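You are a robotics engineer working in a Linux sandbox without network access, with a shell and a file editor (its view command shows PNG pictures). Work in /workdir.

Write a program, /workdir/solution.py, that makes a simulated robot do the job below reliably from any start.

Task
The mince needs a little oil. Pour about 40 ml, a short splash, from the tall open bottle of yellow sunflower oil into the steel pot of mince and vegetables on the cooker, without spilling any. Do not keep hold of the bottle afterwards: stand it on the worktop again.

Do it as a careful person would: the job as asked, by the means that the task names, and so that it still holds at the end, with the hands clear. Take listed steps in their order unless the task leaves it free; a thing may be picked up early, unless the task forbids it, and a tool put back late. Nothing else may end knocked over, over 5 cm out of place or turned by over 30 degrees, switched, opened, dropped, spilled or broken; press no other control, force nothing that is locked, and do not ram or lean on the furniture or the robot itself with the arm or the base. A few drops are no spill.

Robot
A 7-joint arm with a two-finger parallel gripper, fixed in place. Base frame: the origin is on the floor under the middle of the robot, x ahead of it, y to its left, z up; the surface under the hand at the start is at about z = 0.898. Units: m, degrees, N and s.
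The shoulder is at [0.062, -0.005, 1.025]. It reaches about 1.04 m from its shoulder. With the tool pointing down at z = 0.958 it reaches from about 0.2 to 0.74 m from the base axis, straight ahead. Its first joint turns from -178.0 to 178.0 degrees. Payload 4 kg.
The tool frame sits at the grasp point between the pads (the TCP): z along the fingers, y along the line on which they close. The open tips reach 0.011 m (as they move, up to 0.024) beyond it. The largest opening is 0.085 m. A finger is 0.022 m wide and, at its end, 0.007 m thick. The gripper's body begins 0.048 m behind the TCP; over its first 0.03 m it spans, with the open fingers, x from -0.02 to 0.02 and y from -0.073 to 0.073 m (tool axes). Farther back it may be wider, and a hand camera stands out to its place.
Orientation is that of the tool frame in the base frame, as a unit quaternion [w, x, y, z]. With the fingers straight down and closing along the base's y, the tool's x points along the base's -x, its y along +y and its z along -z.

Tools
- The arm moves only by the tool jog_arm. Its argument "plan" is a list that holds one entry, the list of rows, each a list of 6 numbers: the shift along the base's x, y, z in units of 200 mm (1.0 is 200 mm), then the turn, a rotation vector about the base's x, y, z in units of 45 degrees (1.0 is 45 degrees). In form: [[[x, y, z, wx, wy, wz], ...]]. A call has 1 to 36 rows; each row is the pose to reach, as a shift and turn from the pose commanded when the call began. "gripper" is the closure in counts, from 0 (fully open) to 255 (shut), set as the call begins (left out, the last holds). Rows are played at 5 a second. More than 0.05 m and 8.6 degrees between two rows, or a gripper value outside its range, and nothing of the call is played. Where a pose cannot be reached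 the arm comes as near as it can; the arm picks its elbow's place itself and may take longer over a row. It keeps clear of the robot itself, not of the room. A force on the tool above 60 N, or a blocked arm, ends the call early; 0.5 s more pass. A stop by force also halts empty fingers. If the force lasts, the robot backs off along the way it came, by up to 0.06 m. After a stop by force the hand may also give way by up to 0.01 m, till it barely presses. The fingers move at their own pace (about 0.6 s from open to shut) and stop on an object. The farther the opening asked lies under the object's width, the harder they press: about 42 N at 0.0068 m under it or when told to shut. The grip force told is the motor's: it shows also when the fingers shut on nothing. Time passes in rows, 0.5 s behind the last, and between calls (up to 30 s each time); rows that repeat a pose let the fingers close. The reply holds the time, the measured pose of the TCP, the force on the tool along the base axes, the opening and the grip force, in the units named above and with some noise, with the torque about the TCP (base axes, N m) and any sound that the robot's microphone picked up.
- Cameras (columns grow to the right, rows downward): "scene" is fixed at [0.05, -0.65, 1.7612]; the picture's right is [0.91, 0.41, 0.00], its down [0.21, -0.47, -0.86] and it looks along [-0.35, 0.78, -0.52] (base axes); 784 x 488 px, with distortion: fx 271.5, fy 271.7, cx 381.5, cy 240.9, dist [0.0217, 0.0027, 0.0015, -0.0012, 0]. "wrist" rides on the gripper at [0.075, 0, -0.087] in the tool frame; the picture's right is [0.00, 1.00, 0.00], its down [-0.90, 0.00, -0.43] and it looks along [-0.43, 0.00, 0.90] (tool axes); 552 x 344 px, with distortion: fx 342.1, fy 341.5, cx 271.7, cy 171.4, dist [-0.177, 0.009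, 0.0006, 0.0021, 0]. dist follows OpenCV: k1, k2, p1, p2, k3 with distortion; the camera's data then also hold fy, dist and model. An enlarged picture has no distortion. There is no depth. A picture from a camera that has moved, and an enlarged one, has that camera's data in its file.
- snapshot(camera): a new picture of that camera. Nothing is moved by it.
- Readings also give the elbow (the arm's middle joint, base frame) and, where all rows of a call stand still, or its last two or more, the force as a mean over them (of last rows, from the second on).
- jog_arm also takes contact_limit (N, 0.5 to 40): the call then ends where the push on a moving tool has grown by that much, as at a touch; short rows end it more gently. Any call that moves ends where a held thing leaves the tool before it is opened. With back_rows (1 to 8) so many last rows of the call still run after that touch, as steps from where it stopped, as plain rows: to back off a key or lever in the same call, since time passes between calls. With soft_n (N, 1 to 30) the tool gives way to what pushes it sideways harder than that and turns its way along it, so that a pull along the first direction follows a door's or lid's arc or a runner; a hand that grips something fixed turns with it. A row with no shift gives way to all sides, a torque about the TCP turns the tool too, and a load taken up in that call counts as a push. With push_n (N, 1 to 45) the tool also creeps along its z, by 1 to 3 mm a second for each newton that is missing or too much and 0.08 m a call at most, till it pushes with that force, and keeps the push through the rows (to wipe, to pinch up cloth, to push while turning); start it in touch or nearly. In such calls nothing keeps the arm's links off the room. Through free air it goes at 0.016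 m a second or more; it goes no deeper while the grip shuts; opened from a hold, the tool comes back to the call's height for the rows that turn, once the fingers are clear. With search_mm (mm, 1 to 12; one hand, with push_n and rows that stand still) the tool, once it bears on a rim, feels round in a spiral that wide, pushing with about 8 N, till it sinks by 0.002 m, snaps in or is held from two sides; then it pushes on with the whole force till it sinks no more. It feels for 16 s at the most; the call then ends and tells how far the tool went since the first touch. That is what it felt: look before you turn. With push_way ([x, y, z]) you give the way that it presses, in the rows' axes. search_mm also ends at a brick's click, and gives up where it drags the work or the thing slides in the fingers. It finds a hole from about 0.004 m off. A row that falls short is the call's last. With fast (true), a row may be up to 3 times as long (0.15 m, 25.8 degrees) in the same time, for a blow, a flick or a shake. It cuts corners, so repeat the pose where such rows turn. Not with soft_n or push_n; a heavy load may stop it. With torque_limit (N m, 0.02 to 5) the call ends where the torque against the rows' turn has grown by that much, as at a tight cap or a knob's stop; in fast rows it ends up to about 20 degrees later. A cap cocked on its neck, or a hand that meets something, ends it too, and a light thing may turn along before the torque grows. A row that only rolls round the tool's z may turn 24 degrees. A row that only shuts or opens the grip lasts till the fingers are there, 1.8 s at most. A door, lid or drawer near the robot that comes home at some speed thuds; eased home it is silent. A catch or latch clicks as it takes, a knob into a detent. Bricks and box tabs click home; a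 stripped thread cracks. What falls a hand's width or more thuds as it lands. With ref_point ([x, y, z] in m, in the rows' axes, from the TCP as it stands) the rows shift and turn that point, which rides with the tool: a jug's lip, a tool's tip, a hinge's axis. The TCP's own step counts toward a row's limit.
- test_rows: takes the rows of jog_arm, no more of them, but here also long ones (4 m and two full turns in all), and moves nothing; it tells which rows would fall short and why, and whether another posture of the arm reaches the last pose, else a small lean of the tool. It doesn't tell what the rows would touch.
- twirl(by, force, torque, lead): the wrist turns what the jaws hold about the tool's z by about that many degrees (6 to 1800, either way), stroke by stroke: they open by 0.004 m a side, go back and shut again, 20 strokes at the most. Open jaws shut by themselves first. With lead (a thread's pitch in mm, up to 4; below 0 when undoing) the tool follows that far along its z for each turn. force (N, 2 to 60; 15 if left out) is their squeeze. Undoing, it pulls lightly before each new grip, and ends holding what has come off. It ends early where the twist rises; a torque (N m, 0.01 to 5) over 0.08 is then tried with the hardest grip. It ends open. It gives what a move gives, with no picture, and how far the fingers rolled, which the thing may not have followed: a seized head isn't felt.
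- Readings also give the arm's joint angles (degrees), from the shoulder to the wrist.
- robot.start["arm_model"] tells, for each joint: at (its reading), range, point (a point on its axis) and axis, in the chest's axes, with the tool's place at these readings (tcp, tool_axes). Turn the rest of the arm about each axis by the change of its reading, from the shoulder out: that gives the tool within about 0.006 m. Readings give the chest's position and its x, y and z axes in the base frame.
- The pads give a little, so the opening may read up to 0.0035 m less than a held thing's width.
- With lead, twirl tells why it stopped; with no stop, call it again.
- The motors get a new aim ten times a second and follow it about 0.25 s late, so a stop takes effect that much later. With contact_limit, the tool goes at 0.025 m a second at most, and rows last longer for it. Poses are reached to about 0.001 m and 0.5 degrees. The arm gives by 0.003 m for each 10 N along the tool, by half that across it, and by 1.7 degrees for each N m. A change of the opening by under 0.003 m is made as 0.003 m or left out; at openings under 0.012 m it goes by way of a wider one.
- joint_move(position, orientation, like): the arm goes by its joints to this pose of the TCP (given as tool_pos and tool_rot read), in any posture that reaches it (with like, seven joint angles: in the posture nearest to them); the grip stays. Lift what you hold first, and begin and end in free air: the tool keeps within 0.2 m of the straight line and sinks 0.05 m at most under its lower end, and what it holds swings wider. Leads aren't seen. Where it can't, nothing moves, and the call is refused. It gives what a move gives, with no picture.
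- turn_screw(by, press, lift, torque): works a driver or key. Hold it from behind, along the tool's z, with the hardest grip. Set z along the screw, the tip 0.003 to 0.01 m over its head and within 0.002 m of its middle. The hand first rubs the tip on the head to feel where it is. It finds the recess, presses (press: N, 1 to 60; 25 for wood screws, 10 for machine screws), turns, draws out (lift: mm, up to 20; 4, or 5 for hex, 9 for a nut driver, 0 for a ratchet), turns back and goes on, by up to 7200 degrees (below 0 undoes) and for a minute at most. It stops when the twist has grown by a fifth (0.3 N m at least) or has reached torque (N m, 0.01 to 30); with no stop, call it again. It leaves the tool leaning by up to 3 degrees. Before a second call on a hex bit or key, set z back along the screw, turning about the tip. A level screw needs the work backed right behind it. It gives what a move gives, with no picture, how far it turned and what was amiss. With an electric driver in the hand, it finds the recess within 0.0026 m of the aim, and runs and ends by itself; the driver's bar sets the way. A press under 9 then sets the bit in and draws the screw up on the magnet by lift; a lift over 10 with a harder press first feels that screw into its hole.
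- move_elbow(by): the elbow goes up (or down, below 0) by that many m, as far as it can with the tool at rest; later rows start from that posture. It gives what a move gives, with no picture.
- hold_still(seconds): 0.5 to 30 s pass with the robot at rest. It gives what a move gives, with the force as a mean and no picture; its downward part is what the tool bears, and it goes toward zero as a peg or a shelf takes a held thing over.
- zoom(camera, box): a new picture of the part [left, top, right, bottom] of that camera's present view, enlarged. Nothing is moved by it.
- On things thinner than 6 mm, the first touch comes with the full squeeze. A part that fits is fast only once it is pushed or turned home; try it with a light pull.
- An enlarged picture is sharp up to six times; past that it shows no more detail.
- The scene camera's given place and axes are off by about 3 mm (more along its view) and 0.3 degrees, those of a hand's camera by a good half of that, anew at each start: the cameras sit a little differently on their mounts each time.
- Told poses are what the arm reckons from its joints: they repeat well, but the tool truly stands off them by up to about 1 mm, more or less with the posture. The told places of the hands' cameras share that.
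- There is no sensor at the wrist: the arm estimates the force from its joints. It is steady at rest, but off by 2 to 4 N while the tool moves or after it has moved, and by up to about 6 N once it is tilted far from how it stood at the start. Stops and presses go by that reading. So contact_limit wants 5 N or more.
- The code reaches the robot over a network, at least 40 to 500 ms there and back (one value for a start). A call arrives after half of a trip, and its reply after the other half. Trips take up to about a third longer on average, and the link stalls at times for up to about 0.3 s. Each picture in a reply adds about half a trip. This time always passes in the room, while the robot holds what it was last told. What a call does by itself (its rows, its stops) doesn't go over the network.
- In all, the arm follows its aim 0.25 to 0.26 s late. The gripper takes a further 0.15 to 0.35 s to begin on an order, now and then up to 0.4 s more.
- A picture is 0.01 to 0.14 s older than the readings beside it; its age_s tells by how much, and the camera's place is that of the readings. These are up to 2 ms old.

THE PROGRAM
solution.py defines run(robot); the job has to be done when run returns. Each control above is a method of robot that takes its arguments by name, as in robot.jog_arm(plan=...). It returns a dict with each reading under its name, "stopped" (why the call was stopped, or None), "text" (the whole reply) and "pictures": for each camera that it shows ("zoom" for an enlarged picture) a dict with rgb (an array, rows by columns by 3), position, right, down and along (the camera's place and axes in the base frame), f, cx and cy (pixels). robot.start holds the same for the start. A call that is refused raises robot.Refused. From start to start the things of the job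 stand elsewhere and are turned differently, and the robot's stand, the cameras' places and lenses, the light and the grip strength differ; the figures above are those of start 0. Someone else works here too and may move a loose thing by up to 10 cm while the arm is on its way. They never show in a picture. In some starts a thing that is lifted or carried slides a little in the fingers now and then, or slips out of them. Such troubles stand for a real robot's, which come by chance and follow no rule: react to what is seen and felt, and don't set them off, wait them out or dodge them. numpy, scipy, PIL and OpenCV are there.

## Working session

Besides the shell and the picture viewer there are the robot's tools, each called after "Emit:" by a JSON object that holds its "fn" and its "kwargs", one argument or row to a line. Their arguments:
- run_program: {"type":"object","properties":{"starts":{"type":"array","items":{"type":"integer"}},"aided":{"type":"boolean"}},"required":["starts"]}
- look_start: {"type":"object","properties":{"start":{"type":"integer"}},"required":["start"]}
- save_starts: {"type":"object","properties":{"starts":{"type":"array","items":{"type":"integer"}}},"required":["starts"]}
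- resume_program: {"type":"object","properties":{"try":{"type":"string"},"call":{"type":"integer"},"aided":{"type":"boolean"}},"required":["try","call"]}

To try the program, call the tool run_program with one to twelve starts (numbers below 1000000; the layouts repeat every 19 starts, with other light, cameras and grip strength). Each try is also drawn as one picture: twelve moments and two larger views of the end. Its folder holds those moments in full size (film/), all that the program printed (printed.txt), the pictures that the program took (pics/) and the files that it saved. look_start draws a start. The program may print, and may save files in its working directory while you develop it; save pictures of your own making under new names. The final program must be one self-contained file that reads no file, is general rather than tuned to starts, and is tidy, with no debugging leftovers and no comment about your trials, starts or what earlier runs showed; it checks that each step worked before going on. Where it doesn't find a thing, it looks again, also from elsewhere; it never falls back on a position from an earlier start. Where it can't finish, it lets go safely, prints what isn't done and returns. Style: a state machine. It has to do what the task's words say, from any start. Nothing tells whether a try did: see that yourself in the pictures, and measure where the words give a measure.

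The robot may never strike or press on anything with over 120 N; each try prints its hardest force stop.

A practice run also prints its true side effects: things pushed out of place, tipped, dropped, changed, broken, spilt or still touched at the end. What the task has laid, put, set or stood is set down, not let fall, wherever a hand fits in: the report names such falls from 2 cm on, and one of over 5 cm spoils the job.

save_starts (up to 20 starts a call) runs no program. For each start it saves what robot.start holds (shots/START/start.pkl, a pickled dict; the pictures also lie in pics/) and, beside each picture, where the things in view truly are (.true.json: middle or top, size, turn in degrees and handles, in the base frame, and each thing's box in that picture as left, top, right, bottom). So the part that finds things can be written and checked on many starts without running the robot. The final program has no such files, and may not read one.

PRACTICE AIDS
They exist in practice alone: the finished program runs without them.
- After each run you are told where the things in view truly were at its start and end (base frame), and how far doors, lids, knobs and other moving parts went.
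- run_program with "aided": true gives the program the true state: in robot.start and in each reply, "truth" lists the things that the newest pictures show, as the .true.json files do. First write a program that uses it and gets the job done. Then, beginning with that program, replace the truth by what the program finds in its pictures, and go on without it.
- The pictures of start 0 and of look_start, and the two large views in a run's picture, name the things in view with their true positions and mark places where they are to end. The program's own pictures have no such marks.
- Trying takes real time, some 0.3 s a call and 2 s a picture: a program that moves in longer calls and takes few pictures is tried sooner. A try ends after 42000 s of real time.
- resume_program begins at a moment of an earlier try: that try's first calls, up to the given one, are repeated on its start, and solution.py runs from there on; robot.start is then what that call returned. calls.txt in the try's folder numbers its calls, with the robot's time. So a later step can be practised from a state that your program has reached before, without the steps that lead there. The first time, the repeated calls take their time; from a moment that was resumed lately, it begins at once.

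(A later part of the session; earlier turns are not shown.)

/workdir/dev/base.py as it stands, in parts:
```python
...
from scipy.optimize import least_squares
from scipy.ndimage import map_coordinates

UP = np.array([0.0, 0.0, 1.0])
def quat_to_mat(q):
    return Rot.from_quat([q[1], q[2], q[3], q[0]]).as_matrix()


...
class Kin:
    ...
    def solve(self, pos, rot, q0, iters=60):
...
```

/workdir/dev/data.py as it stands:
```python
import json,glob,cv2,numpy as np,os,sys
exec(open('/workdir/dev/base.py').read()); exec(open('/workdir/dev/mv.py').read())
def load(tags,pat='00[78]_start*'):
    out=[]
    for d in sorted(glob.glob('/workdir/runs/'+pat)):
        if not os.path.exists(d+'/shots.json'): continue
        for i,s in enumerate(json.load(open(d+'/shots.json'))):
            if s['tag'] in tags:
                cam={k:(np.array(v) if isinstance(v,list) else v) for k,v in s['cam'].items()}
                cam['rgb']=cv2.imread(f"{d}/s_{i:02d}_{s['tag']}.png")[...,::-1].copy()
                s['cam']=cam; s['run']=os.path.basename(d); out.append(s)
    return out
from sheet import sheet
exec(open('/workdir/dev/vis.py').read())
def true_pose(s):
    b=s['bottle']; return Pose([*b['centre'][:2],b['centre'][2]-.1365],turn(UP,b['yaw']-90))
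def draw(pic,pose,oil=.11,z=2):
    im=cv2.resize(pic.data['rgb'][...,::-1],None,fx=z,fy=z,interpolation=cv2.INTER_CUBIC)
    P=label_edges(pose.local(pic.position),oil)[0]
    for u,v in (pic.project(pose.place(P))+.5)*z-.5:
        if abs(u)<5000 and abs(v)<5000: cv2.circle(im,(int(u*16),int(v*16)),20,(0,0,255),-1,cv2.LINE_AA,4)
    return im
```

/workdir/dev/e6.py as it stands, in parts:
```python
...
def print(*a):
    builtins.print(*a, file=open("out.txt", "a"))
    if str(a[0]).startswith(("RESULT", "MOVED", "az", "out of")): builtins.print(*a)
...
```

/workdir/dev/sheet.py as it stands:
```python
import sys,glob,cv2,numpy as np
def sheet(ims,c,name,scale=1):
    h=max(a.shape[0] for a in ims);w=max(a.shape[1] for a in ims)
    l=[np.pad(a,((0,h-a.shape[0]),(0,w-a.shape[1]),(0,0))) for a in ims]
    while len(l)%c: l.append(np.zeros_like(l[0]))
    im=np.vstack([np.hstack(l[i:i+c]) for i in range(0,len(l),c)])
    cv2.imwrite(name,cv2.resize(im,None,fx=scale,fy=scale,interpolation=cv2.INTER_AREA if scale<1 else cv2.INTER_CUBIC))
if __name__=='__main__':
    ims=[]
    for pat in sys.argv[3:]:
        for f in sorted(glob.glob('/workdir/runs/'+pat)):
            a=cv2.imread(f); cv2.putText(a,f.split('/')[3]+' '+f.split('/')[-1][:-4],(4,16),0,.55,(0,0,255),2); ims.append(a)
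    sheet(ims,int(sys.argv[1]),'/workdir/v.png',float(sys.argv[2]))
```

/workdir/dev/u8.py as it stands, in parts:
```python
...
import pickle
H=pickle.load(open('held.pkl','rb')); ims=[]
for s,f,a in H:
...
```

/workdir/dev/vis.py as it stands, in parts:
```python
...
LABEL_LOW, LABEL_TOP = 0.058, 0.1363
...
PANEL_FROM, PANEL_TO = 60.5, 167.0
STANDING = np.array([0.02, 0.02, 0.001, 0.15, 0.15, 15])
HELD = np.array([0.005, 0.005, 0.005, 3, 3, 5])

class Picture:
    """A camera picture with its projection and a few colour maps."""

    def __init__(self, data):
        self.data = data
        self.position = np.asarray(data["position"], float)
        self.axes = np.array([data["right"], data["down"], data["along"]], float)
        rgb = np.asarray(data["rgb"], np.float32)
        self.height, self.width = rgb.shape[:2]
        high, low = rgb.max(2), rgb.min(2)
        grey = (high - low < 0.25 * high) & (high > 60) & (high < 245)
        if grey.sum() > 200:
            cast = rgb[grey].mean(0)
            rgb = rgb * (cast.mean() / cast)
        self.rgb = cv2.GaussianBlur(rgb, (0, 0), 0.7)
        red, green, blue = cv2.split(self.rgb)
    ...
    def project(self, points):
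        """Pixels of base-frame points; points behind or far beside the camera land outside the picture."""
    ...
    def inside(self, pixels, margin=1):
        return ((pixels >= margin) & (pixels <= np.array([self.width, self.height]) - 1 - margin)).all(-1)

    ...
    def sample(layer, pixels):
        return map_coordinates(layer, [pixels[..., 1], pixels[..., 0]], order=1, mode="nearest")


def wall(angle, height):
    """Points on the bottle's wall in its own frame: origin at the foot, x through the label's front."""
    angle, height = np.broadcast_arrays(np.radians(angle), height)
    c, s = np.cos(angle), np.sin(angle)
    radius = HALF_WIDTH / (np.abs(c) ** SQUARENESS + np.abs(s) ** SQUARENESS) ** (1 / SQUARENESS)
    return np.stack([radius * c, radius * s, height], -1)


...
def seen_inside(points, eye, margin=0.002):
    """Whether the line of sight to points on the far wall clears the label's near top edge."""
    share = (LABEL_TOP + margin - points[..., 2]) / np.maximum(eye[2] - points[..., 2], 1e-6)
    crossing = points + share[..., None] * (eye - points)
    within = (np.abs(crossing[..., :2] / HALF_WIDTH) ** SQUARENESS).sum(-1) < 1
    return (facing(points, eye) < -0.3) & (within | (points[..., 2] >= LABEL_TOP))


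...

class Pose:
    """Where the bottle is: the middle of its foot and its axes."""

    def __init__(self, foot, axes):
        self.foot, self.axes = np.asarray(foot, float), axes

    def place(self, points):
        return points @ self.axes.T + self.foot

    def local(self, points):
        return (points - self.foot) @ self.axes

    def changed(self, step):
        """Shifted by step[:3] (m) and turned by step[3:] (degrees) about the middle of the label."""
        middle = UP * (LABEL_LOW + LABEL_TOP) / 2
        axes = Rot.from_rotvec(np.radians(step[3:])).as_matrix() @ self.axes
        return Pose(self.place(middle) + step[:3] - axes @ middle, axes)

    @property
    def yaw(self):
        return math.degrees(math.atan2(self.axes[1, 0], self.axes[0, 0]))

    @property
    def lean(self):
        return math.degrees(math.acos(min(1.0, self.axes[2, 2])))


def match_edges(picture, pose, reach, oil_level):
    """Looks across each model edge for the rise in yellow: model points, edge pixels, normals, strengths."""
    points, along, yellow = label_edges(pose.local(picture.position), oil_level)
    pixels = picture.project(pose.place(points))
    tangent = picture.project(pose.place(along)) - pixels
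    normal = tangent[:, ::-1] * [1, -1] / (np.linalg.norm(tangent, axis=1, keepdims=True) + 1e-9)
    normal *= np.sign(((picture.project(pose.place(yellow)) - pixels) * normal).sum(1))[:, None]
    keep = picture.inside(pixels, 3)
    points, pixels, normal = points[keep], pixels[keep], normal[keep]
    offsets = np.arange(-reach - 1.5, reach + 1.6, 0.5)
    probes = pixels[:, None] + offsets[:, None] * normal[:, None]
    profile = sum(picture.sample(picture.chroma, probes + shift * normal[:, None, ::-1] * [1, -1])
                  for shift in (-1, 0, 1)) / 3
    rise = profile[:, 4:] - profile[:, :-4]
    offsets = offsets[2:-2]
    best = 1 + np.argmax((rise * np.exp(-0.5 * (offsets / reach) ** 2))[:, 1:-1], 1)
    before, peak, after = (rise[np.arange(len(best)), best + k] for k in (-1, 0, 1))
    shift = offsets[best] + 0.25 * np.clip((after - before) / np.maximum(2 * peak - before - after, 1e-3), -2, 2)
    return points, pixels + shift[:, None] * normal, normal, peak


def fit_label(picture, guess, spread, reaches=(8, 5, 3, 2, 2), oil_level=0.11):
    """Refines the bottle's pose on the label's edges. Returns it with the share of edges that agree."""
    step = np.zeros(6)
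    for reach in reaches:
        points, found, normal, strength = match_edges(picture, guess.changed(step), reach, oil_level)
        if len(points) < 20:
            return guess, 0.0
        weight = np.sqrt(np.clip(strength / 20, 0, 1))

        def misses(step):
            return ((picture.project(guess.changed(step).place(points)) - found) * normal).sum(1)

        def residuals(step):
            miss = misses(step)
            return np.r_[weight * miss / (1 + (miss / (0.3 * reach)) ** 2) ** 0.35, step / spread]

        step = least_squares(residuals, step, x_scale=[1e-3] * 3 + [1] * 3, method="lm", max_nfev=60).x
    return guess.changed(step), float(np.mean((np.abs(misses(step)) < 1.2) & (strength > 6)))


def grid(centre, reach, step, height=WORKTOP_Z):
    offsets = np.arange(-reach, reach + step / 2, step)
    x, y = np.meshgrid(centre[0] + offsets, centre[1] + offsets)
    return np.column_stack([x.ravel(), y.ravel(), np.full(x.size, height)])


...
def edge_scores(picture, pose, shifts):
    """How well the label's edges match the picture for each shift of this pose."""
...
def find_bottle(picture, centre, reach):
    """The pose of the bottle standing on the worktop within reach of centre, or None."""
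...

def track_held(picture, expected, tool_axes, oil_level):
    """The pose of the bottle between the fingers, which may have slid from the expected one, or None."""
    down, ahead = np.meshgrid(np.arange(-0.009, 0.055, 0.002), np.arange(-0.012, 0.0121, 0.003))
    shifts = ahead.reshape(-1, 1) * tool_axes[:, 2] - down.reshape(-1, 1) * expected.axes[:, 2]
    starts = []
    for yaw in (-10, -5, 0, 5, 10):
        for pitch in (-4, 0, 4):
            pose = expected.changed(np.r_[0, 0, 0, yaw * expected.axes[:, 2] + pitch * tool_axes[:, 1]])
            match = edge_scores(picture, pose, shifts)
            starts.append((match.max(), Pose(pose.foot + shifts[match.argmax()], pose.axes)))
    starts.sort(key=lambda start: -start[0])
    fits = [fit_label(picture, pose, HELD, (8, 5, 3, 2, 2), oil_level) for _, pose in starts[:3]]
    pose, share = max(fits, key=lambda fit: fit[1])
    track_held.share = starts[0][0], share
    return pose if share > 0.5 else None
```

View /workdir/v.png

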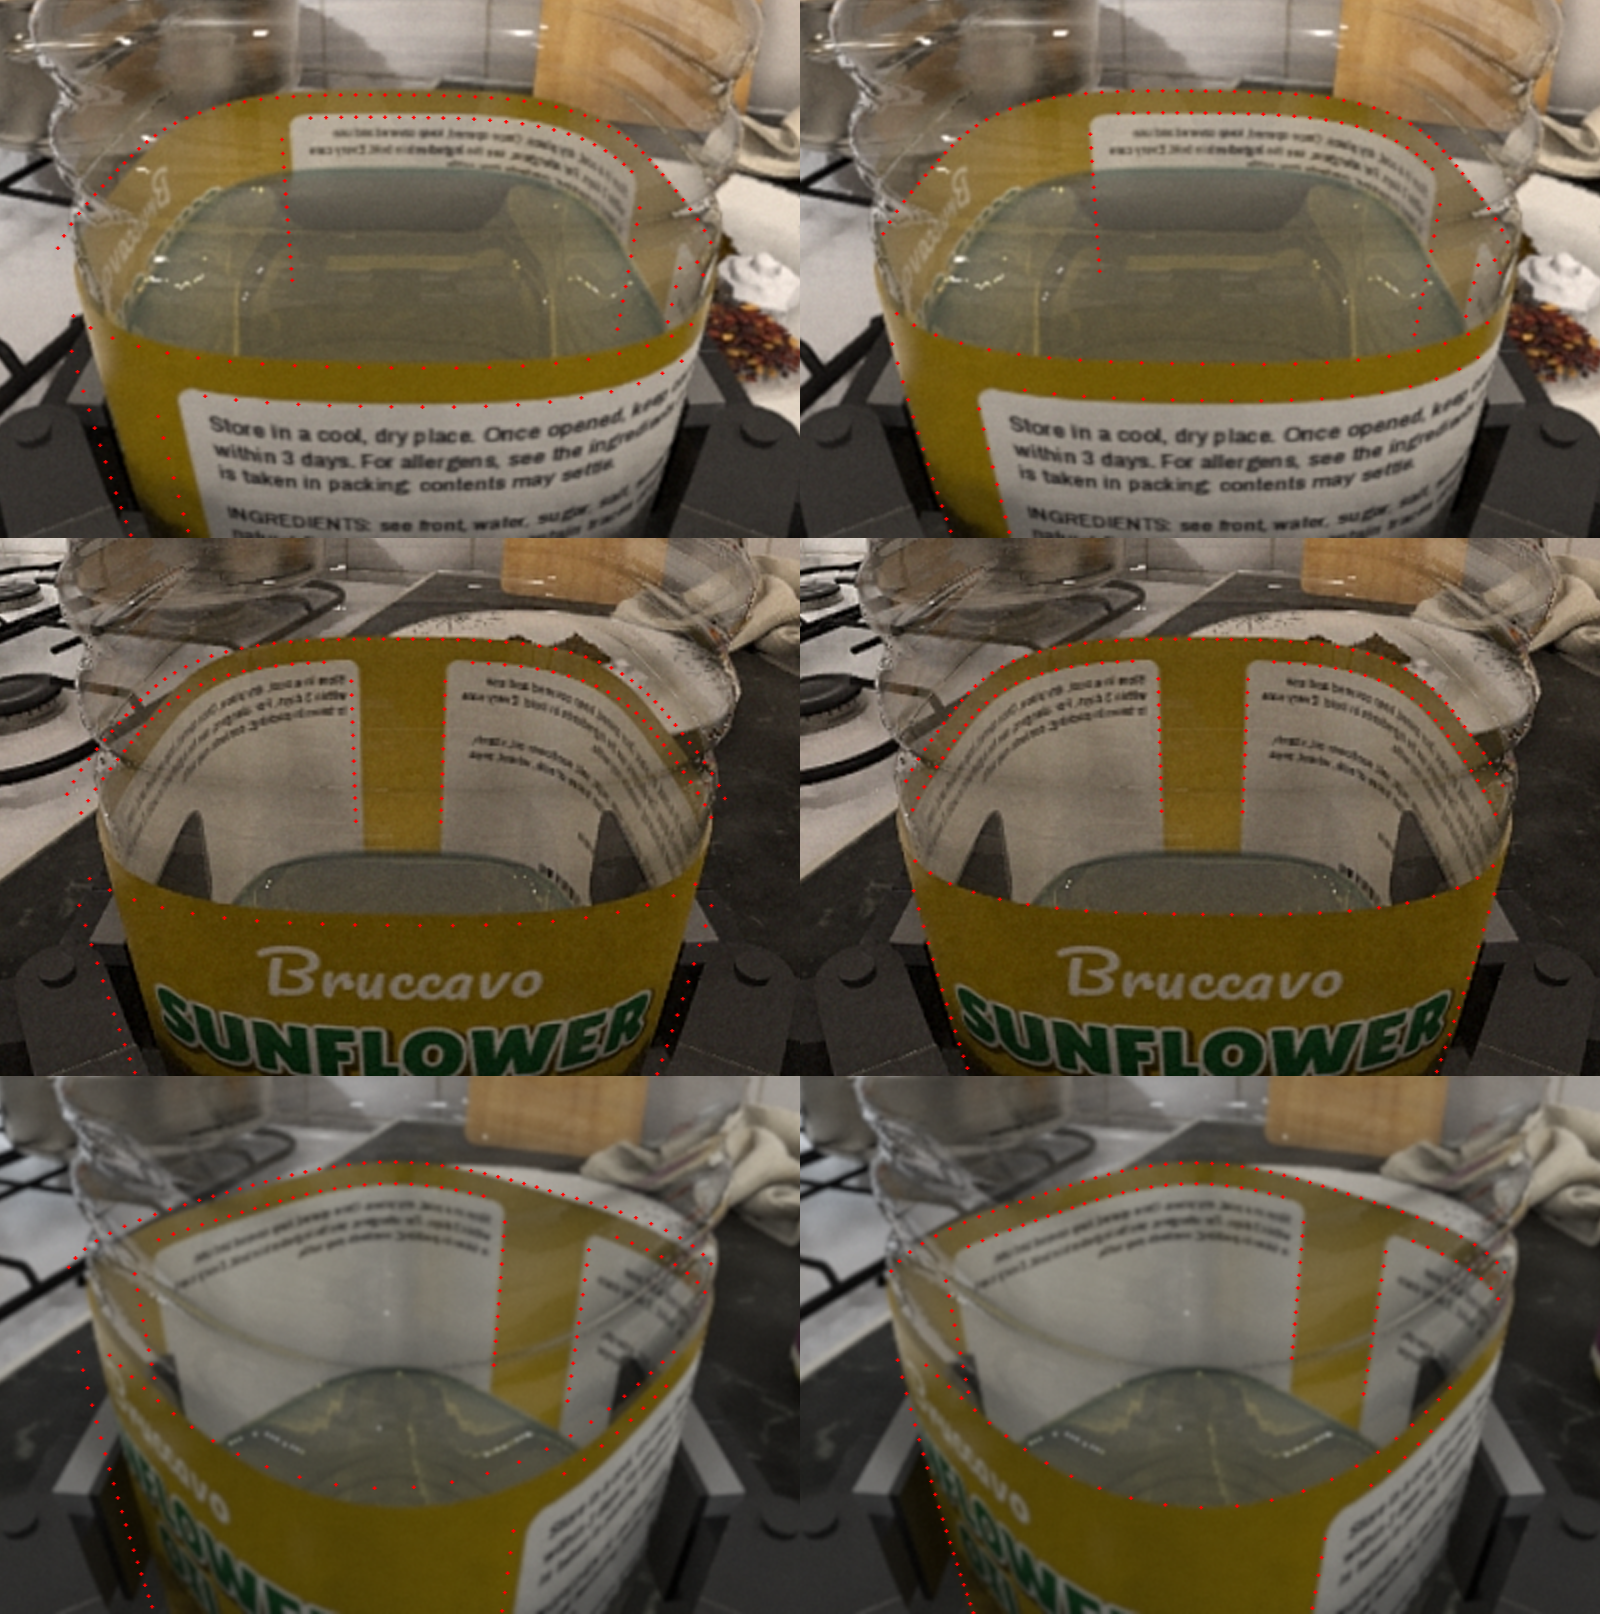

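```bash
cd /workdir/dev; cat > u9.py <<'EOF'
from data import *
import pickle
np.set_printoptions(suppress=True,linewidth=150)
H=pickle.load(open('held.pkl','rb')); 
near={s['run']:s for s in load(['near'],'008*')}
for s,f,a in H:
    if s['tag']!='gripped': continue
    pic=Picture(s['cam']); R=quat_to_mat(s['rot']); T=np.array(s['pos']); p=Pose(f,a); t=true_pose(s)
    n=near[s['run']]; off=find_bottle(Picture(n['cam']),true_pose(n).foot,.02).foot-true_pose(n).foot
    P,fd,nr,st=match_edges(pic,p,4,.10); k=st>8; P,fd,nr=P[k],fd[k],nr[k]
    log=json.load(open(f"/workdir/runs/{s['run']}/log.json")); w=[l for l in log if abs(l['t']-s['t'])<1e-6][0]
    for mode in(0,1):
        def res(x):
            q=Pose(t.foot+off,t.axes).changed(np.r_[R@x[:3]*.001,R@x[3:6]]); W=q.place(P); d=W-q.place(P*[0,0,1])
            g=1+x[8]*(P[:,2]-.13)/.03
            W=W+(g*x[6]*(d@R[:,1]))[:,None]*R[:,1]+(g*x[7]*(d@R[:,2]))[:,None]*R[:,2]
            m=((pic.project(W)-fd)*nr).sum(1)
            return np.r_[m/(1+(m/1)**2)**.35,x/[5,5,5,5,3,3,.1,.1*mode+1e-5,1*mode+1e-5]]
        r=least_squares(res,np.zeros(9))
        print(s['run'],w['w'],w['g'],'diag' if round((t.yaw-np.degrees(np.arctan2(R[1,2],R[0,2])))/45)%2 else 'flat',r.x.round(3),'%.2f'%np.std(r.fun))
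EOF
python3 u9.py
```

```text
008_start0 0.078 22.7 diag [-1.152  0.522 -0.007 -0.633  0.174 -0.185 -0.092  0.    -0.   ] 0.49
008_start0 0.078 22.7 diag [-1.608  0.477  1.032 -0.432 -0.278 -0.14  -0.078  0.027 -0.275] 0.43
008_start1 0.0745 13.0 flat [-0.034  0.019 -1.002 -0.106  0.064 -0.157 -0.06  -0.     0.   ] 0.22
008_start1 0.0745 13.0 flat [ 0.723  0.033 -2.645 -0.105  0.162 -0.156 -0.077 -0.022 -0.001] 0.22
008_start10 0.0784 16.3 diag [-1.088  0.492 -0.011  0.385  0.048  0.038 -0.074  0.    -0.   ] 0.33
008_start10 0.0784 16.3 diag [-1.552  0.448  0.986  0.325 -0.221  0.067 -0.061  0.019 -0.058] 0.32
008_start12 0.0747 10.5 flat [-0.527  0.968 -1.209  0.709 -0.039  0.027 -0.058 -0.    -0.   ] 0.29
008_start12 0.0747 10.5 flat [ 0.28   0.931 -3.017  0.541  0.211 -0.031 -0.078 -0.03  -0.02 ] 0.27
008_start14 0.0731 14.1 flat [-0.795 -0.148 -0.122  0.628 -0.004 -0.104 -0.072  0.    -0.   ] 0.26
008_start14 0.0731 14.1 flat [-0.797 -0.147 -0.132  0.627  0.002 -0.105 -0.072 -0.001 -0.029] 0.26
008_start2 0.078 18.3 diag [-0.636 -0.568 -0.631  0.251 -0.431  0.128 -0.076 -0.    -0.   ] 0.44
008_start2 0.078 18.3 diag [-0.061 -0.574 -1.775  0.188 -0.19   0.115 -0.087 -0.022 -0.099] 0.42
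008_start3 0.0732 15.9 flat [ 0.004 -0.215 -0.821  0.225  0.02   0.081 -0.075 -0.    -0.   ] 0.31
008_start3 0.0732 15.9 flat [ 1.675 -0.265 -4.368  0.261  0.346  0.081 -0.111 -0.051  0.013] 0.30
008_start4 0.0779 19.2 diag [-1.466  1.154  0.8    0.304  0.544  0.301 -0.067 -0.    -0.   ] 0.36
008_start4 0.0779 19.2 diag [-1.087  1.095 -0.004  0.221  0.326  0.351 -0.073 -0.004 -0.096] 0.32
008_start5 0.0775 15.1 diag [-0.547  0.224 -1.434  0.176 -0.376  0.319 -0.087 -0.     0.   ] 0.25
008_start5 0.0775 15.1 diag [ 0.276  0.263 -3.075  0.311  0.102  0.262 -0.104 -0.034  0.043] 0.23
008_start6 0.0741 14.2 flat [-1.341  0.608 -0.923  0.635  0.424  0.104 -0.059  0.    -0.   ] 0.38
008_start6 0.0741 14.2 flat [-1.787  0.626 -0.01   0.639  0.436  0.108 -0.049  0.01  -0.095] 0.38
008_start8 0.077 16.6 diag [-0.713  0.134 -0.662  0.392 -0.081 -0.089 -0.088 -0.    -0.   ] 0.28
008_start8 0.077 16.6 diag [-0.254  0.107 -1.61   0.343  0.135 -0.075 -0.097 -0.017  0.02 ] 0.27
008_start9 0.0728 14.5 flat [-0.809  0.187 -0.222  0.466 -0.109  0.208 -0.083 -0.    -0.   ] 0.37
008_start9 0.0728 14.5 flat [ 0.689  0.196 -3.416  0.447  0.136  0.187 -0.114 -0.044 -0.002] 0.36
```

```bash
cd /workdir/dev; python3 - <<'EOF'
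s=open('vis.py').read()
s=s.replace('''    """A camera picture with its projection and a few colour maps."""

    def __init__(self, data):
        self.data = data
        self.position = np.asarray(data["position"], float)
        self.axes = np.array([data["right"], data["down"], data["along"]], float)
''','''    """A camera picture with its colour maps and its projection, in the base frame or in a given one."""

    def __init__(self, data, origin=np.zeros(3), axes=np.eye(3)):
        self.data = data
        self.position = (np.asarray(data["position"], float) - origin) @ axes
        self.axes = np.array([data["right"], data["down"], data["along"]], float) @ axes
''')
a=s.index('class Pose'); b=s.index('def match_edges')
s=s[:a]+'''class Pose:
    """Where the bottle is: the middle of its foot, its axes, and its scale along the frame's y where it is gripped."""

    def __init__(self, foot, axes, squeeze=1.0):
        self.foot, self.axes, self.squeeze = np.asarray(foot, float), axes, squeeze
        self.shape = axes * [[1], [squeeze], [1]]

    def place(self, points):
        return points @ self.shape.T + self.foot

    def local(self, point):
        return np.linalg.solve(self.shape, point - self.foot)

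    def changed(self, shift, rotation=np.zeros(3), squeeze=0.0):
        """Shifted, and turned by a rotation vector (degrees) about the middle of the label."""
        axes = Rot.from_rotvec(np.radians(rotation)).as_matrix() @ self.axes
        foot = self.foot + shift + (self.axes - axes)[:, 2] * (LABEL_LOW + LABEL_TOP) / 2
        return Pose(foot, axes, self.squeeze + squeeze)

    @property
    def yaw(self):
        return math.degrees(math.atan2(self.axes[1, 0], self.axes[0, 0]))


'''+s[b:]
a=s.index('def fit_label'); b=s.index('def grid')
s=s[:a]+'''def fit_label(picture, guess, spread, reaches, oil_level=0.11):
    """Refines the bottle's pose on the label's edges. Returns it with the share of edges that agree."""

    def moved(step):
        step = step * spread
        return guess.changed(step[:3], step[3:6], step[6])

    step = np.zeros(7)
    for reach in reaches:
        points, found, normal, strength = match_edges(picture, moved(step), reach, oil_level)
        if len(points) < 20:
            return guess, 0.0
        weight = np.sqrt(np.clip(strength / 20, 0, 1))

        def misses(step):
            return ((picture.project(moved(step).place(points)) - found) * normal).sum(1)

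        def residuals(step):
            miss = misses(step)
            return np.r_[weight * miss / (1 + (miss / (0.3 * reach)) ** 2) ** 0.35, step]

        step = least_squares(residuals, step, max_nfev=15).x
    return moved(step), float(np.mean((np.abs(misses(step)) < 1.2) & (strength > 6)))


'''+s[b:]
s=s.replace("0.15, 0.15, 15])","0.15, 0.15, 15, 0])").replace("HELD = np.array([0.005, 0.005, 0.005, 3, 3, 5])","HELD = np.array([0.005, 0.003, 0.005, 5, 3, 1, 0.004])")
a=s.index('def track_held')
s=s[:a]+'''def track_held(picture, expected, oil_level):
    """The bottle's pose in the tool frame, where it may have slid from the expected one, or None."""
    down, ahead = np.meshgrid(np.arange(-0.01, 0.055, 0.002), np.arange(-0.012, 0.0121, 0.003))
    shifts = np.column_stack([-down.ravel(), np.zeros(down.size), ahead.ravel()])
    starts = []
    for yaw in (-10, -5, 0, 5, 10):
        for pitch in (-4, 0, 4):
            pose = expected.changed(0, (yaw, pitch, 0))
            match = edge_scores(picture, pose, shifts)
            starts.append((match.max(), pose.changed(shifts[match.argmax()])))
    starts.sort(key=lambda start: -start[0])
    fits = [fit_label(picture, pose, HELD, (8, 5, 3, 2, 2), oil_level) for _, pose in starts[:3]]
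    pose, share = max(fits, key=lambda fit: fit[1])
    track_held.share = starts[0][0], share
    return pose if share > 0.5 else None
'''
open('vis.py','w').write(s)
EOF
cat > u7.py <<'EOF'
from data import *
import pickle
np.set_printoptions(suppress=True,linewidth=150)
out=[]; ims=[]
for s in load(['near','gripped','lifted','atpot','after'],'008*'):
    R=quat_to_mat(s['rot']); T=np.array(s['pos']); t=true_pose(s);  t0=time.time()
    if s['tag']=='near':
        p=find_bottle(Picture(s['cam']),t.foot,.02); continue
    pic=Picture(s['cam'],T,R)
    if s['tag']=='gripped': p=Pose((p.foot-T)@R,R.T@p.axes,.927)
    q=track_held(pic,p,.105)
    if q is None: print(s['run'],s['tag'],'NONE',track_held.share); continue
    p=q; d=(p.place(UP*.1365)-(s['bottle']['centre']-T)@R)*1000; h=p.local(np.zeros(3))[2]
    print(s['run'],s['tag'],np.round(track_held.share,2),'err',d.round(1),'lean %.2f (%s)'%(np.degrees(np.arccos((R@p.axes)[2,2])),s['bottle']['tilt']),'h %.1f'%(h*1000),(p.place(UP*h)*1000).round(1)[1:],'axis',np.degrees(p.axes[1:,2]).round(2),'sq %.3f'%p.squeeze,'%.2fs'%(time.time()-t0))
    out.append((s,p.foot,p.axes,p.squeeze))
pickle.dump(out,open('held.pkl','wb'))
EOF
python3 u7.py
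cat > u10.py <<'EOF'
from data import *
import pickle
H=pickle.load(open('held.pkl','rb')); ims=[]
for s,f,a,sq in H:
    R=quat_to_mat(s['rot']); T=np.array(s['pos']); pic=Picture(s['cam'],T,R); p=Pose(f,a,sq)
    eye=p.local(pic.position); far=np.degrees(np.arctan2(-eye[1],-eye[0])); up=p.shape.T@R[2]
    P=wall(far+np.arange(70,-70,-.5),np.arange(.14,.06,-.0004)[:,None]); P[...,2]-=(P[...,:2]@up[:2])/up[2]
    uv=pic.project(p.place(P)).astype(np.float32)
    im=cv2.remap(s['cam']['rgb'][...,::-1],uv[...,0],uv[...,1],cv2.INTER_CUBIC); im[~seen_inside(P,eye)]//=2
    ims.append(im)
sheet(ims,8,'/workdir/v.png',.85)
EOF
python3 u10.py
```

```text
008_start0 gripped [0.64 0.87] err [-1.1  0.4  0.7] lean 0.65 (0) h 101.5 [ 1.4 12.8] axis [-0.19 -0.36] sq 0.926 0.24s
008_start0 lifted [0.73 0.83] err [-1.   0.5  0.9] lean 0.65 (0) h 101.6 [ 1.2 12.5] axis [-0.26 -0.31] sq 0.924 0.26s
008_start0 atpot [0.67 0.78] err [-0.3  0.2  1.7] lean 0.19 (1) h 101.7 [ 1.  13.2] axis [-0.27 -0.35] sq 0.925 0.25s
008_start0 after [0.68 0.78] err [-0.7  0.4  0.9] lean 0.55 (0) h 101.5 [ 1.3 12.9] axis [-0.43 -0.34] sq 0.924 0.25s
008_start1 gripped [0.8  0.94] err [-0.7 -0.2  1.2] lean 0.21 (0) h 101.3 [-0.   1.4] axis [-0.11  0.18] sq 0.929 0.21s
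008_start1 lifted [0.76 0.89] err [-1.1 -0.1  1.6] lean 0.33 (0) h 107.5 [-0.1  1.4] axis [-0.26  0.19] sq 0.931 0.23s
008_start1 atpot [0.64 0.83] err [-1.9 -0.8  1.5] lean 0.46 (0) h 107.5 [-0.4  1.9] axis [-0.13  0.45] sq 0.932 0.22s
008_start1 after [0.65 0.83] err [-2.  -0.4  1.8] lean 0.32 (1) h 110.8 [-0.2  1.6] axis [ 0.12 -0.02] sq 0.934 0.20s
008_start10 gripped [0.67 0.94] err [-0.8 -2.   1.3] lean 0.09 (0) h 101.4 [-1.9  4.3] axis [ 0.09 -0.01] sq 0.927 0.22s
008_start10 lifted [0.71 0.87] err [-0.5 -2.1  1. ] lean 0.23 (0) h 101.6 [-2.1  4.5] axis [0.22 0.05] sq 0.926 0.25s
008_start10 atpot [0.73 0.88] err [-0.4 -2.5  1.5] lean 0.11 (0) h 101.7 [-2.   4.3] axis [0.02 0.11] sq 0.926 0.24s
008_start10 after [0.65 0.82] err [-0.6 -1.9  1. ] lean 3.52 (3) h 118.0 [-1.7  3.1] axis [ 0.26 -3.58] sq 0.927 0.22s
008_start12 gripped [0.76 0.89] err [ 1.7  1.2 -1.6] lean 0.31 (0) h 98.0 [ 0.8 -2.2] axis [0.04 0.31] sq 0.929 0.23s
008_start12 lifted [0.73 0.79] err [ 1.9  0.6 -1.6] lean 0.30 (0) h 98.3 [ 0.6 -1.8] axis [0.1  0.28] sq 0.931 0.25s
008_start12 atpot [0.75 0.86] err [ 1.8  0.8 -0.5] lean 0.32 (0) h 98.3 [ 0.7 -1.4] axis [0.16 0.28] sq 0.933 0.26s
008_start12 after [0.76 0.89] err [ 2.1  0.7 -1.2] lean 0.17 (0) h 98.3 [ 1.  -1.8] axis [0.12 0.12] sq 0.934 0.24s
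008_start14 gripped [0.81 0.91] err [-1.1  0.2 -2. ] lean 0.07 (0) h 101.2 [-0.7 -2.7] axis [-0.14  0.04] sq 0.927 0.22s
008_start14 lifted [0.7  0.79] err [-0.1 -0.9 -1.9] lean 0.17 (0) h 101.0 [-0.8 -2.7] axis [-0.15  0.09] sq 0.927 0.21s
008_start14 atpot [0.67 0.77] err [ 0.7  0.8 -2.2] lean 0.32 (0) h 101.5 [-0.5 -2.5] axis [-0.2   0.25] sq 0.927 0.21s
008_start14 after [0.69 0.83] err [ 1.1  0.4 -1.5] lean 0.41 (0) h 101.2 [-0.6 -2.6] axis [-0.2   0.17] sq 0.927 0.21s
008_start2 gripped [0.71 0.88] err [-3.5 -0.9  0.3] lean 0.39 (0) h 103.7 [-0.6  0.4] axis [0.19 0.33] sq 0.926 0.23s
008_start2 lifted [0.59 0.75] err [-3.1 -0.9  0.2] lean 4.31 (5) h 117.3 [-0.3 -0.7] axis [ 0.17 -4.35] sq 0.926 0.23s
008_start2 atpot [0.61 0.75] err [-3.1 -1.2  1.1] lean 4.18 (4) h 117.4 [-0.4 -0.5] axis [-0.05 -4.51] sq 0.926 0.22s
008_start2 after [0.59 0.74] err [-2.9 -1.3  0.4] lean 4.80 (5) h 117.6 [-0.1 -0.4] axis [-0.18 -4.41] sq 0.926 0.21s
008_start3 gripped [0.79 0.94] err [-0.2  1.2  1.7] lean 0.09 (0) h 101.4 [1.2 1.5] axis [ 0.08 -0.04] sq 0.926 0.21s
008_start3 lifted [0.74 0.9 ] err [-0.8  1.   1.7] lean 0.22 (0) h 101.3 [1.4 1.1] axis [-0.01  0.01] sq 0.926 0.21s
008_start3 atpot [0.69 0.8 ] err [-0.7  1.9  1.3] lean 0.09 (0) h 101.1 [1.  1.1] axis [-0.02  0.09] sq 0.925 0.22s
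008_start3 after [0.68 0.82] err [-0.6  1.9  1.5] lean 0.18 (0) h 101.2 [0.9 1.1] axis [-0.17  0.06] sq 0.925 0.23s
008_start4 gripped [0.73 0.89] err [ 0.2  1.3 -2.2] lean 0.49 (0) h 99.9 [ 0.7 -1.9] axis [ 0.33 -0.36] sq 0.927 0.23s
008_start4 lifted [0.68 0.8 ] err [ 1.   0.4 -1.2] lean 0.70 (0) h 99.8 [ 0.1 -1.6] axis [ 0.48 -0.51] sq 0.927 0.21s
008_start4 atpot [0.71 0.86] err [ 0.3  1.1 -1.8] lean 0.67 (0) h 100.1 [ 0.7 -1.3] axis [ 0.39 -0.55] sq 0.927 0.21s
008_start4 after [0.69 0.86] err [ 0.4  0.9 -1.3] lean 0.63 (0) h 100.2 [ 0.7 -1.2] axis [ 0.12 -0.69] sq 0.928 0.21s
008_start5 gripped [0.82 0.97] err [-2.8 -0.4 -0.7] lean 0.30 (0) h 103.5 [-0.5 -1.3] axis [ 0.3 -0.1] sq 0.925 0.20s
008_start5 lifted [0.75 0.88] err [-2.  -0.6 -1.2] lean 0.25 (0) h 103.5 [-0.6 -1.2] axis [ 0.17 -0.19] sq 0.923 0.20s
008_start5 atpot [0.81 0.95] err [-2.4  0.2 -1.5] lean 0.25 (0) h 103.4 [-0.1 -1.4] axis [ 0.23 -0.1 ] sq 0.921 0.21s
008_start5 after [0.77 0.96] err [-2.  -0.5 -1.2] lean 0.11 (0) h 103.0 [-0.4 -1.4] axis [ 0.18 -0.12] sq 0.919 0.20s
008_start6 gripped [0.65 0.95] err [ 1.9  1.7 -4.2] lean 0.18 (0) h 98.7 [ 2.3 -3. ] axis [ 0.04 -0.28] sq 0.930 0.23s
008_start6 lifted [0.76 0.91] err [ 1.8  1.9 -3.5] lean 0.41 (0) h 102.9 [ 2.4 -2.8] axis [-0.08 -0.4 ] sq 0.933 0.22s
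008_start6 atpot [0.64 0.83] err [ 1.9  1.2 -3.8] lean 0.35 (0) h 103.1 [ 2.2 -2.7] axis [-0.08 -0.42] sq 0.935 0.23s
008_start6 after [0.64 0.79] err [ 1.6  1.3 -3.4] lean 0.72 (1) h 103.2 [ 1.8 -2.6] axis [-0.16 -0.63] sq 0.936 0.21s
008_start8 gripped [0.71 0.82] err [-3.1  0.4  3.9] lean 0.23 (0) h 104.4 [0.6 6.3] axis [-0.1  -0.21] sq 0.924 0.22s
008_start8 lifted [0.65 0.76] err [-2.7  0.4  3.3] lean 0.20 (0) h 104.6 [0.8 6.2] axis [-0.1  -0.17] sq 0.922 0.23s
008_start8 atpot [0.68 0.9 ] err [-2.9  0.8  3. ] lean 3.01 (3) h 107.3 [0.9 6.4] axis [-0.01 -3.05] sq 0.921 0.22s
008_start8 after [0.74 0.88] err [-2.7  0.6  3.3] lean 3.78 (4) h 111.3 [0.7 6.1] axis [-0.01 -3.6 ] sq 0.920 0.20s
008_start9 gripped [0.73 0.92] err [-2.   1.1  2.9] lean 0.18 (0) h 102.0 [0.4 2.6] axis [0.03 0.01] sq 0.926 0.22s
008_start9 lifted [0.74 0.91] err [-1.7  0.4  2.6] lean 0.45 (0) h 106.9 [0.6 1.5] axis [ 0.06 -0.44] sq 0.925 0.22s
008_start9 atpot [0.67 0.84] err [-1.5  0.2  2.8] lean 0.36 (0) h 106.9 [0.4 1.6] axis [ 0.09 -0.37] sq 0.924 0.22s
008_start9 after [0.66 0.84] err [-1.5  0.   3.4] lean 0.34 (0) h 106.7 [0.3 1.7] axis [ 0.09 -0.33] sq 0.924 0.23s
```

View /workdir/v.png

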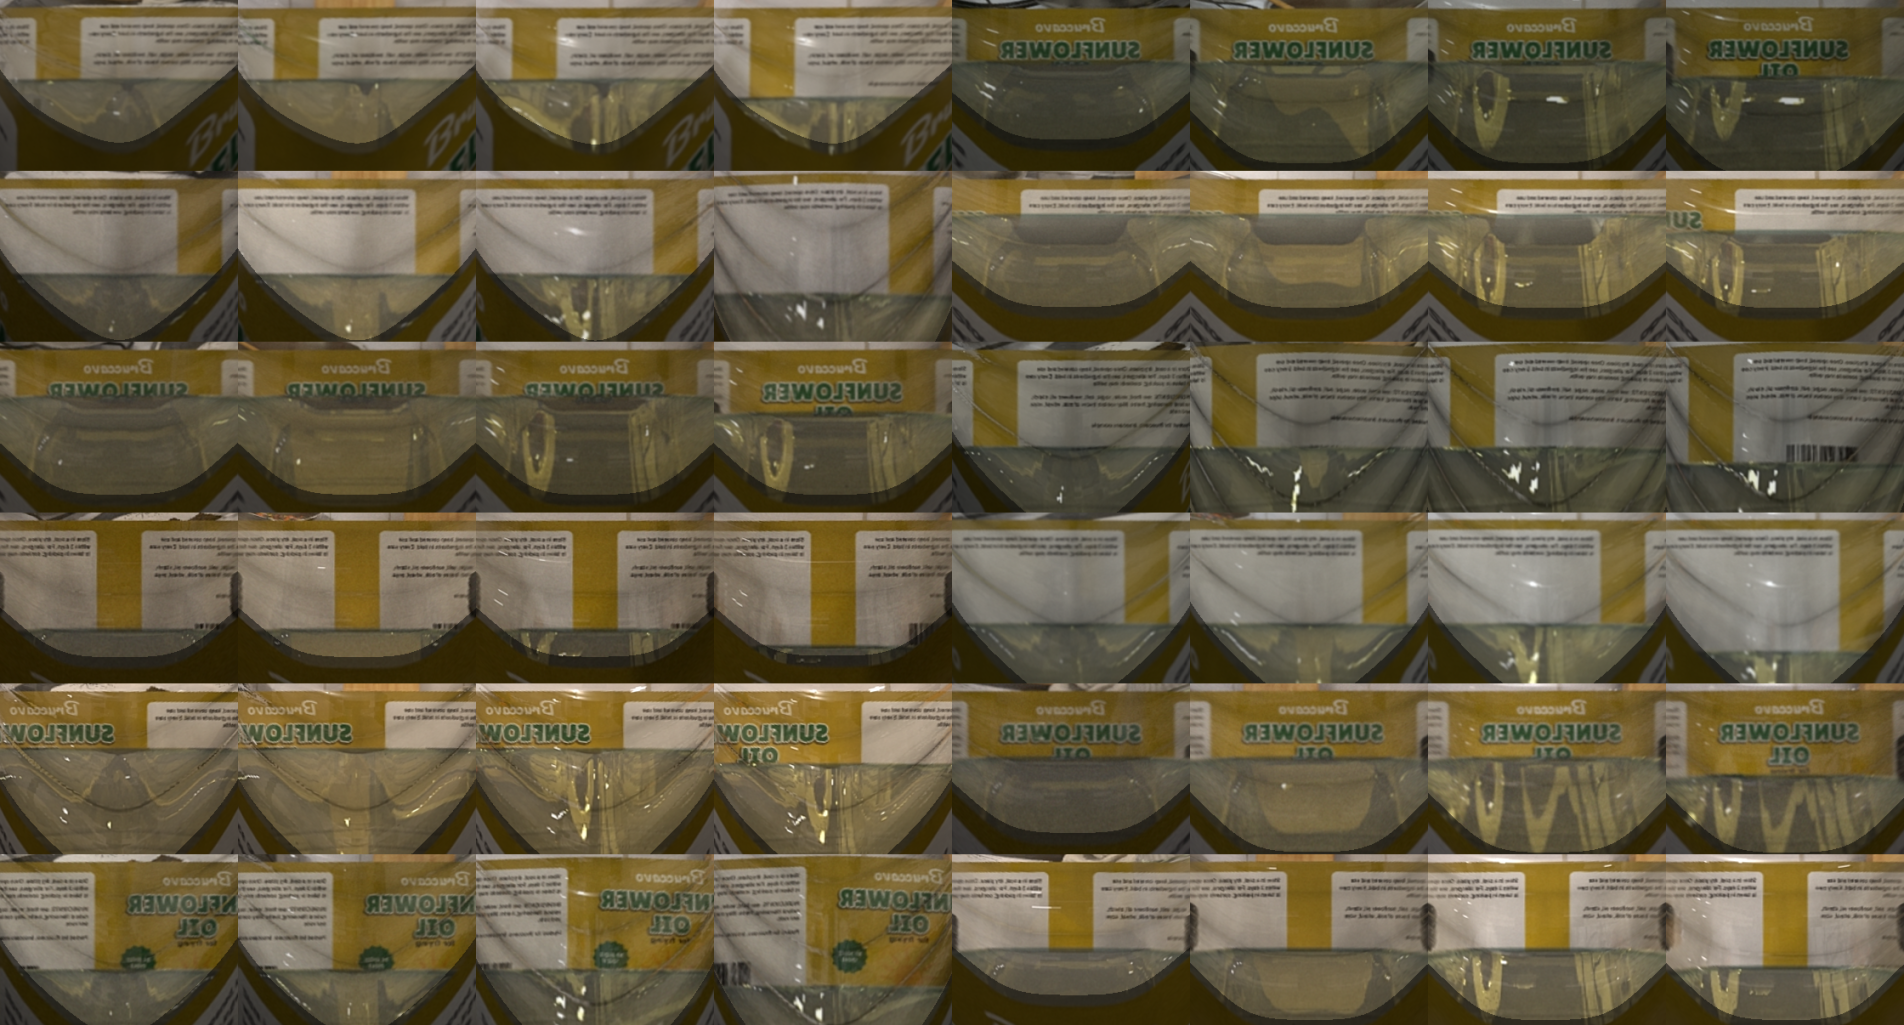

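```bash
cd /workdir/dev; cat >> vis.py <<'EOF'


def read_level(picture, pose, up):
    """Height of the oil on the bottle's axis, read off the far wall inside the label, or None."""
    eye = pose.local(picture.position)
    normal = pose.shape.T @ up
    levels = np.arange(LABEL_TOP + 0.004, 0.045, -0.0002)
    points = wall(math.degrees(math.atan2(-eye[1], -eye[0])) + np.arange(-60.0, 60.1, 1.0), levels[:, None])
    points[..., 2] -= points[..., :2] @ normal[:2] / normal[2]
    pixels = picture.project(pose.place(points))
    seen = seen_inside(points, eye, 0.001) & picture.inside(pixels) & (points[..., 2] < LABEL_TOP)
    red, green, blue = (picture.sample(picture.rgb[..., i], pixels) for i in range(3))
    warmth = np.log(red + 5) + 2 * np.log((red + 5) / (green + 5))
    span = 4
    usable = seen[:-2 * span] & seen[2 * span:]
    drop = np.clip(warmth[:-2 * span] - warmth[2 * span:], -0.1, 0.3) * usable
    score = drop.sum(1) / (usable.sum(1) + 10)
    paper = (picture.sample(picture.saturation, pixels) > 0.4) & seen
    paper_below = uniform_filter1d(paper.sum(1) / (seen.sum(1) + 10), 50, origin=-25, mode="nearest")
    score -= 0.5 * paper_below[2 * span:]
    read_level.dbg = levels[span:-span], score
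    best = score.argmax()
    if score[best] < 0.05:
        return None
    around = slice(max(best - 6, 0), best + 7)
    weight = np.maximum(score[around] - 0.6 * score[best], 0)
    return float(levels[span:-span][around] @ weight / weight.sum())
EOF
sed -i 's/^from scipy.ndimage import map_coordinates/from scipy.ndimage import map_coordinates, uniform_filter1d/' base.py
cat > u11.py <<'EOF'
from data import *
import pickle
H=pickle.load(open('held.pkl','rb')); row=[]
for s,f,a,sq in H:
    R=quat_to_mat(s['rot']); T=np.array(s['pos']); pic=Picture(s['cam'],T,R); p=Pose(f,a,sq)
    L=read_level(pic,p,R[2]); l,sc=read_level.dbg
    row.append((L*1000,sc.max(),sc[abs(l-L)>.002].max()))
    if s['tag']=='after':
        res=[x for x in open(f"/workdir/runs/{s['run']}/out.txt") if x.startswith('RESULT')][0].split()
        print(s['run'],' '.join('%.2f (%.2f/%.2f)'%r for r in row),'ml %.1f'%((row[2][0]-row[3][0])*5.44),res[1:7]); row=[]
EOF
python3 u11.py
```

```text
008_start0 103.13 (0.28/0.09) 103.15 (0.28/0.06) 103.18 (0.28/0.07) 94.62 (0.27/0.06) ml 46.6 ['onset', '87.07', 'poured', '41.3', '+-', '7.8']
008_start1 111.31 (0.25/0.11) 111.24 (0.25/0.16) 111.32 (0.22/0.15) 104.40 (0.22/0.09) ml 37.6 ['onset', '86.26', 'poured', '39.3', '+-', '7.9']
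008_start10 91.68 (0.28/0.16) 91.67 (0.28/0.16) 91.66 (0.28/0.18) 82.35 (0.25/0.11) ml 50.7 ['onset', '88.26', 'poured', '38.6', '+-', '13.1']
008_start12 120.04 (0.26/0.15) 120.28 (0.26/0.15) 120.15 (0.25/0.16) 112.08 (0.27/0.12) ml 43.9 ['onset', '85.30', 'poured', '38.6', '+-', '9.5']
008_start14 120.41 (0.14/0.10) 120.41 (0.17/0.10) 120.44 (0.17/0.11) 107.14 (0.23/0.08) ml 72.3 ['onset', '85.66', 'poured', '42.5', '+-', '11.4']
008_start2 90.75 (0.28/0.09) 90.59 (0.24/0.05) 90.45 (0.26/0.06) 82.57 (0.22/0.06) ml 42.8 ['onset', '88.28', 'poured', '37.4', '+-', '7.7']
008_start3 85.29 (0.26/0.09) 85.36 (0.26/0.07) 85.35 (0.25/0.07) 77.71 (0.27/0.07) ml 41.6 ['onset', '88.97', 'poured', '40.1', '+-', '8.2']
008_start4 88.04 (0.28/0.16) 88.04 (0.28/0.16) 87.94 (0.27/0.18) 74.88 (0.26/0.18) ml 71.0 ['onset', '89.19', 'poured', '46.8', '+-', '12.9']
008_start5 109.66 (0.27/0.06) 109.72 (0.28/0.05) 109.59 (0.28/0.04) 102.48 (0.22/0.05) ml 38.7 ['onset', '86.05', 'poured', '40.5', '+-', '9.2']
008_start6 105.71 (0.24/0.06) 105.60 (0.24/0.11) 105.62 (0.23/0.11) 96.99 (0.27/0.11) ml 46.9 ['onset', '86.68', 'poured', '40.3', '+-', '11.3']
008_start8 86.14 (0.21/0.13) 86.06 (0.20/0.13) 85.76 (0.22/0.11) 77.92 (0.25/0.09) ml 42.6 ['onset', '88.77', 'poured', '39.3', '+-', '9.7']
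008_start9 95.84 (0.27/0.08) 95.75 (0.27/0.11) 95.81 (0.26/0.08) 87.43 (0.24/0.08) ml 45.6 ['onset', '88.04', 'poured', '39.5', '+-', '6.7']
```

```bash
cd /workdir/dev; cat > u12.py <<'EOF'
from data import *
import pickle
np.set_printoptions(suppress=True,linewidth=190)
H=pickle.load(open('held.pkl','rb')); ims=[]
for s,f,a,sq in H:
    if s['tag']!='atpot': continue
    R=quat_to_mat(s['rot']); T=np.array(s['pos']); pic=Picture(s['cam'],T,R); p=Pose(f,a,sq)
    L=read_level(pic,p,R[2]); 
    if s['run']=='008_start14': L=.1148
    eye=p.local(pic.position); far=np.degrees(np.arctan2(-eye[1],-eye[0])); up=p.shape.T@R[2]
    P=wall(far+np.arange(-40,40,1.),L+np.array([.002,.001,0,-.0005,-.001,-.002,-.004])[:,None]); P[...,2]-=(P[...,:2]@up[:2])/up[2]
    uv=pic.project(p.place(P)); c=np.stack([pic.sample(pic.rgb[...,i],uv) for i in range(3)],-1)
    print(s['run'],*np.median(c,1).round().astype(int))
    P=wall(far+np.arange(75,-75,-.17),L+np.arange(.016,-.008,-.00013)[:,None]); P[...,2]-=(P[...,:2]@up[:2])/up[2]
    uv=pic.project(p.place(P)).astype(np.float32); ims.append((cv2.remap(pic.rgb,uv[...,0],uv[...,1],cv2.INTER_CUBIC)[...,::-1]*1.5).clip(0,255).astype(np.uint8))
sheet(ims,2,'/workdir/v.png',1)
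EOF
python3 u12.py
```

```text
008_start0 [132 128 120] [128 122 112] [107 104  94] [93 94 85] [85 88 79] [91 94 76] [102 101  81]
008_start1 [64 71 52] [77 79 60] [63 63 46] [60 59 44] [60 59 44] [68 67 53] [83 81 61]
008_start10 [134 132 126] [130 130 123] [107 108  99] [91 96 85] [84 88 76] [85 88 74] [99 98 78]
008_start12 [174 173 170] [172 174 169] [147 153 147] [123 131 125] [110 118 112] [108 115 108] [105 106  99]
008_start14 [66 77 60] [66 72 58] [61 65 54] [63 64 51] [66 64 51] [67 63 52] [65 61 50]
008_start2 [109 108 104] [103 102  95] [85 85 75] [76 77 65] [70 74 61] [72 76 62] [73 75 62]
008_start3 [116 112 107] [109 108 103] [78 80 75] [66 68 62] [61 64 57] [68 69 60] [68 68 60]
008_start4 [135 136 133] [126 126 122] [108 106  98] [ 97 100  87] [89 94 81] [93 97 80] [109 109  87]
008_start5 [128 108  51] [137 120  67] [117 111  77] [106 106  80] [101 104  84] [108 109  89] [119 116  92]
008_start6 [121 108  55] [118 107  61] [100  96  63] [90 88 62] [85 86 61] [86 86 68] [100  98  79]
008_start8 [121 102  51] [111  97  58] [92 93 69] [85 87 69] [83 85 67] [89 92 73] [93 94 73]
008_start9 [147 146 143] [138 140 136] [104 109 104] [89 96 89] [80 87 80] [86 89 79] [90 90 80]
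```

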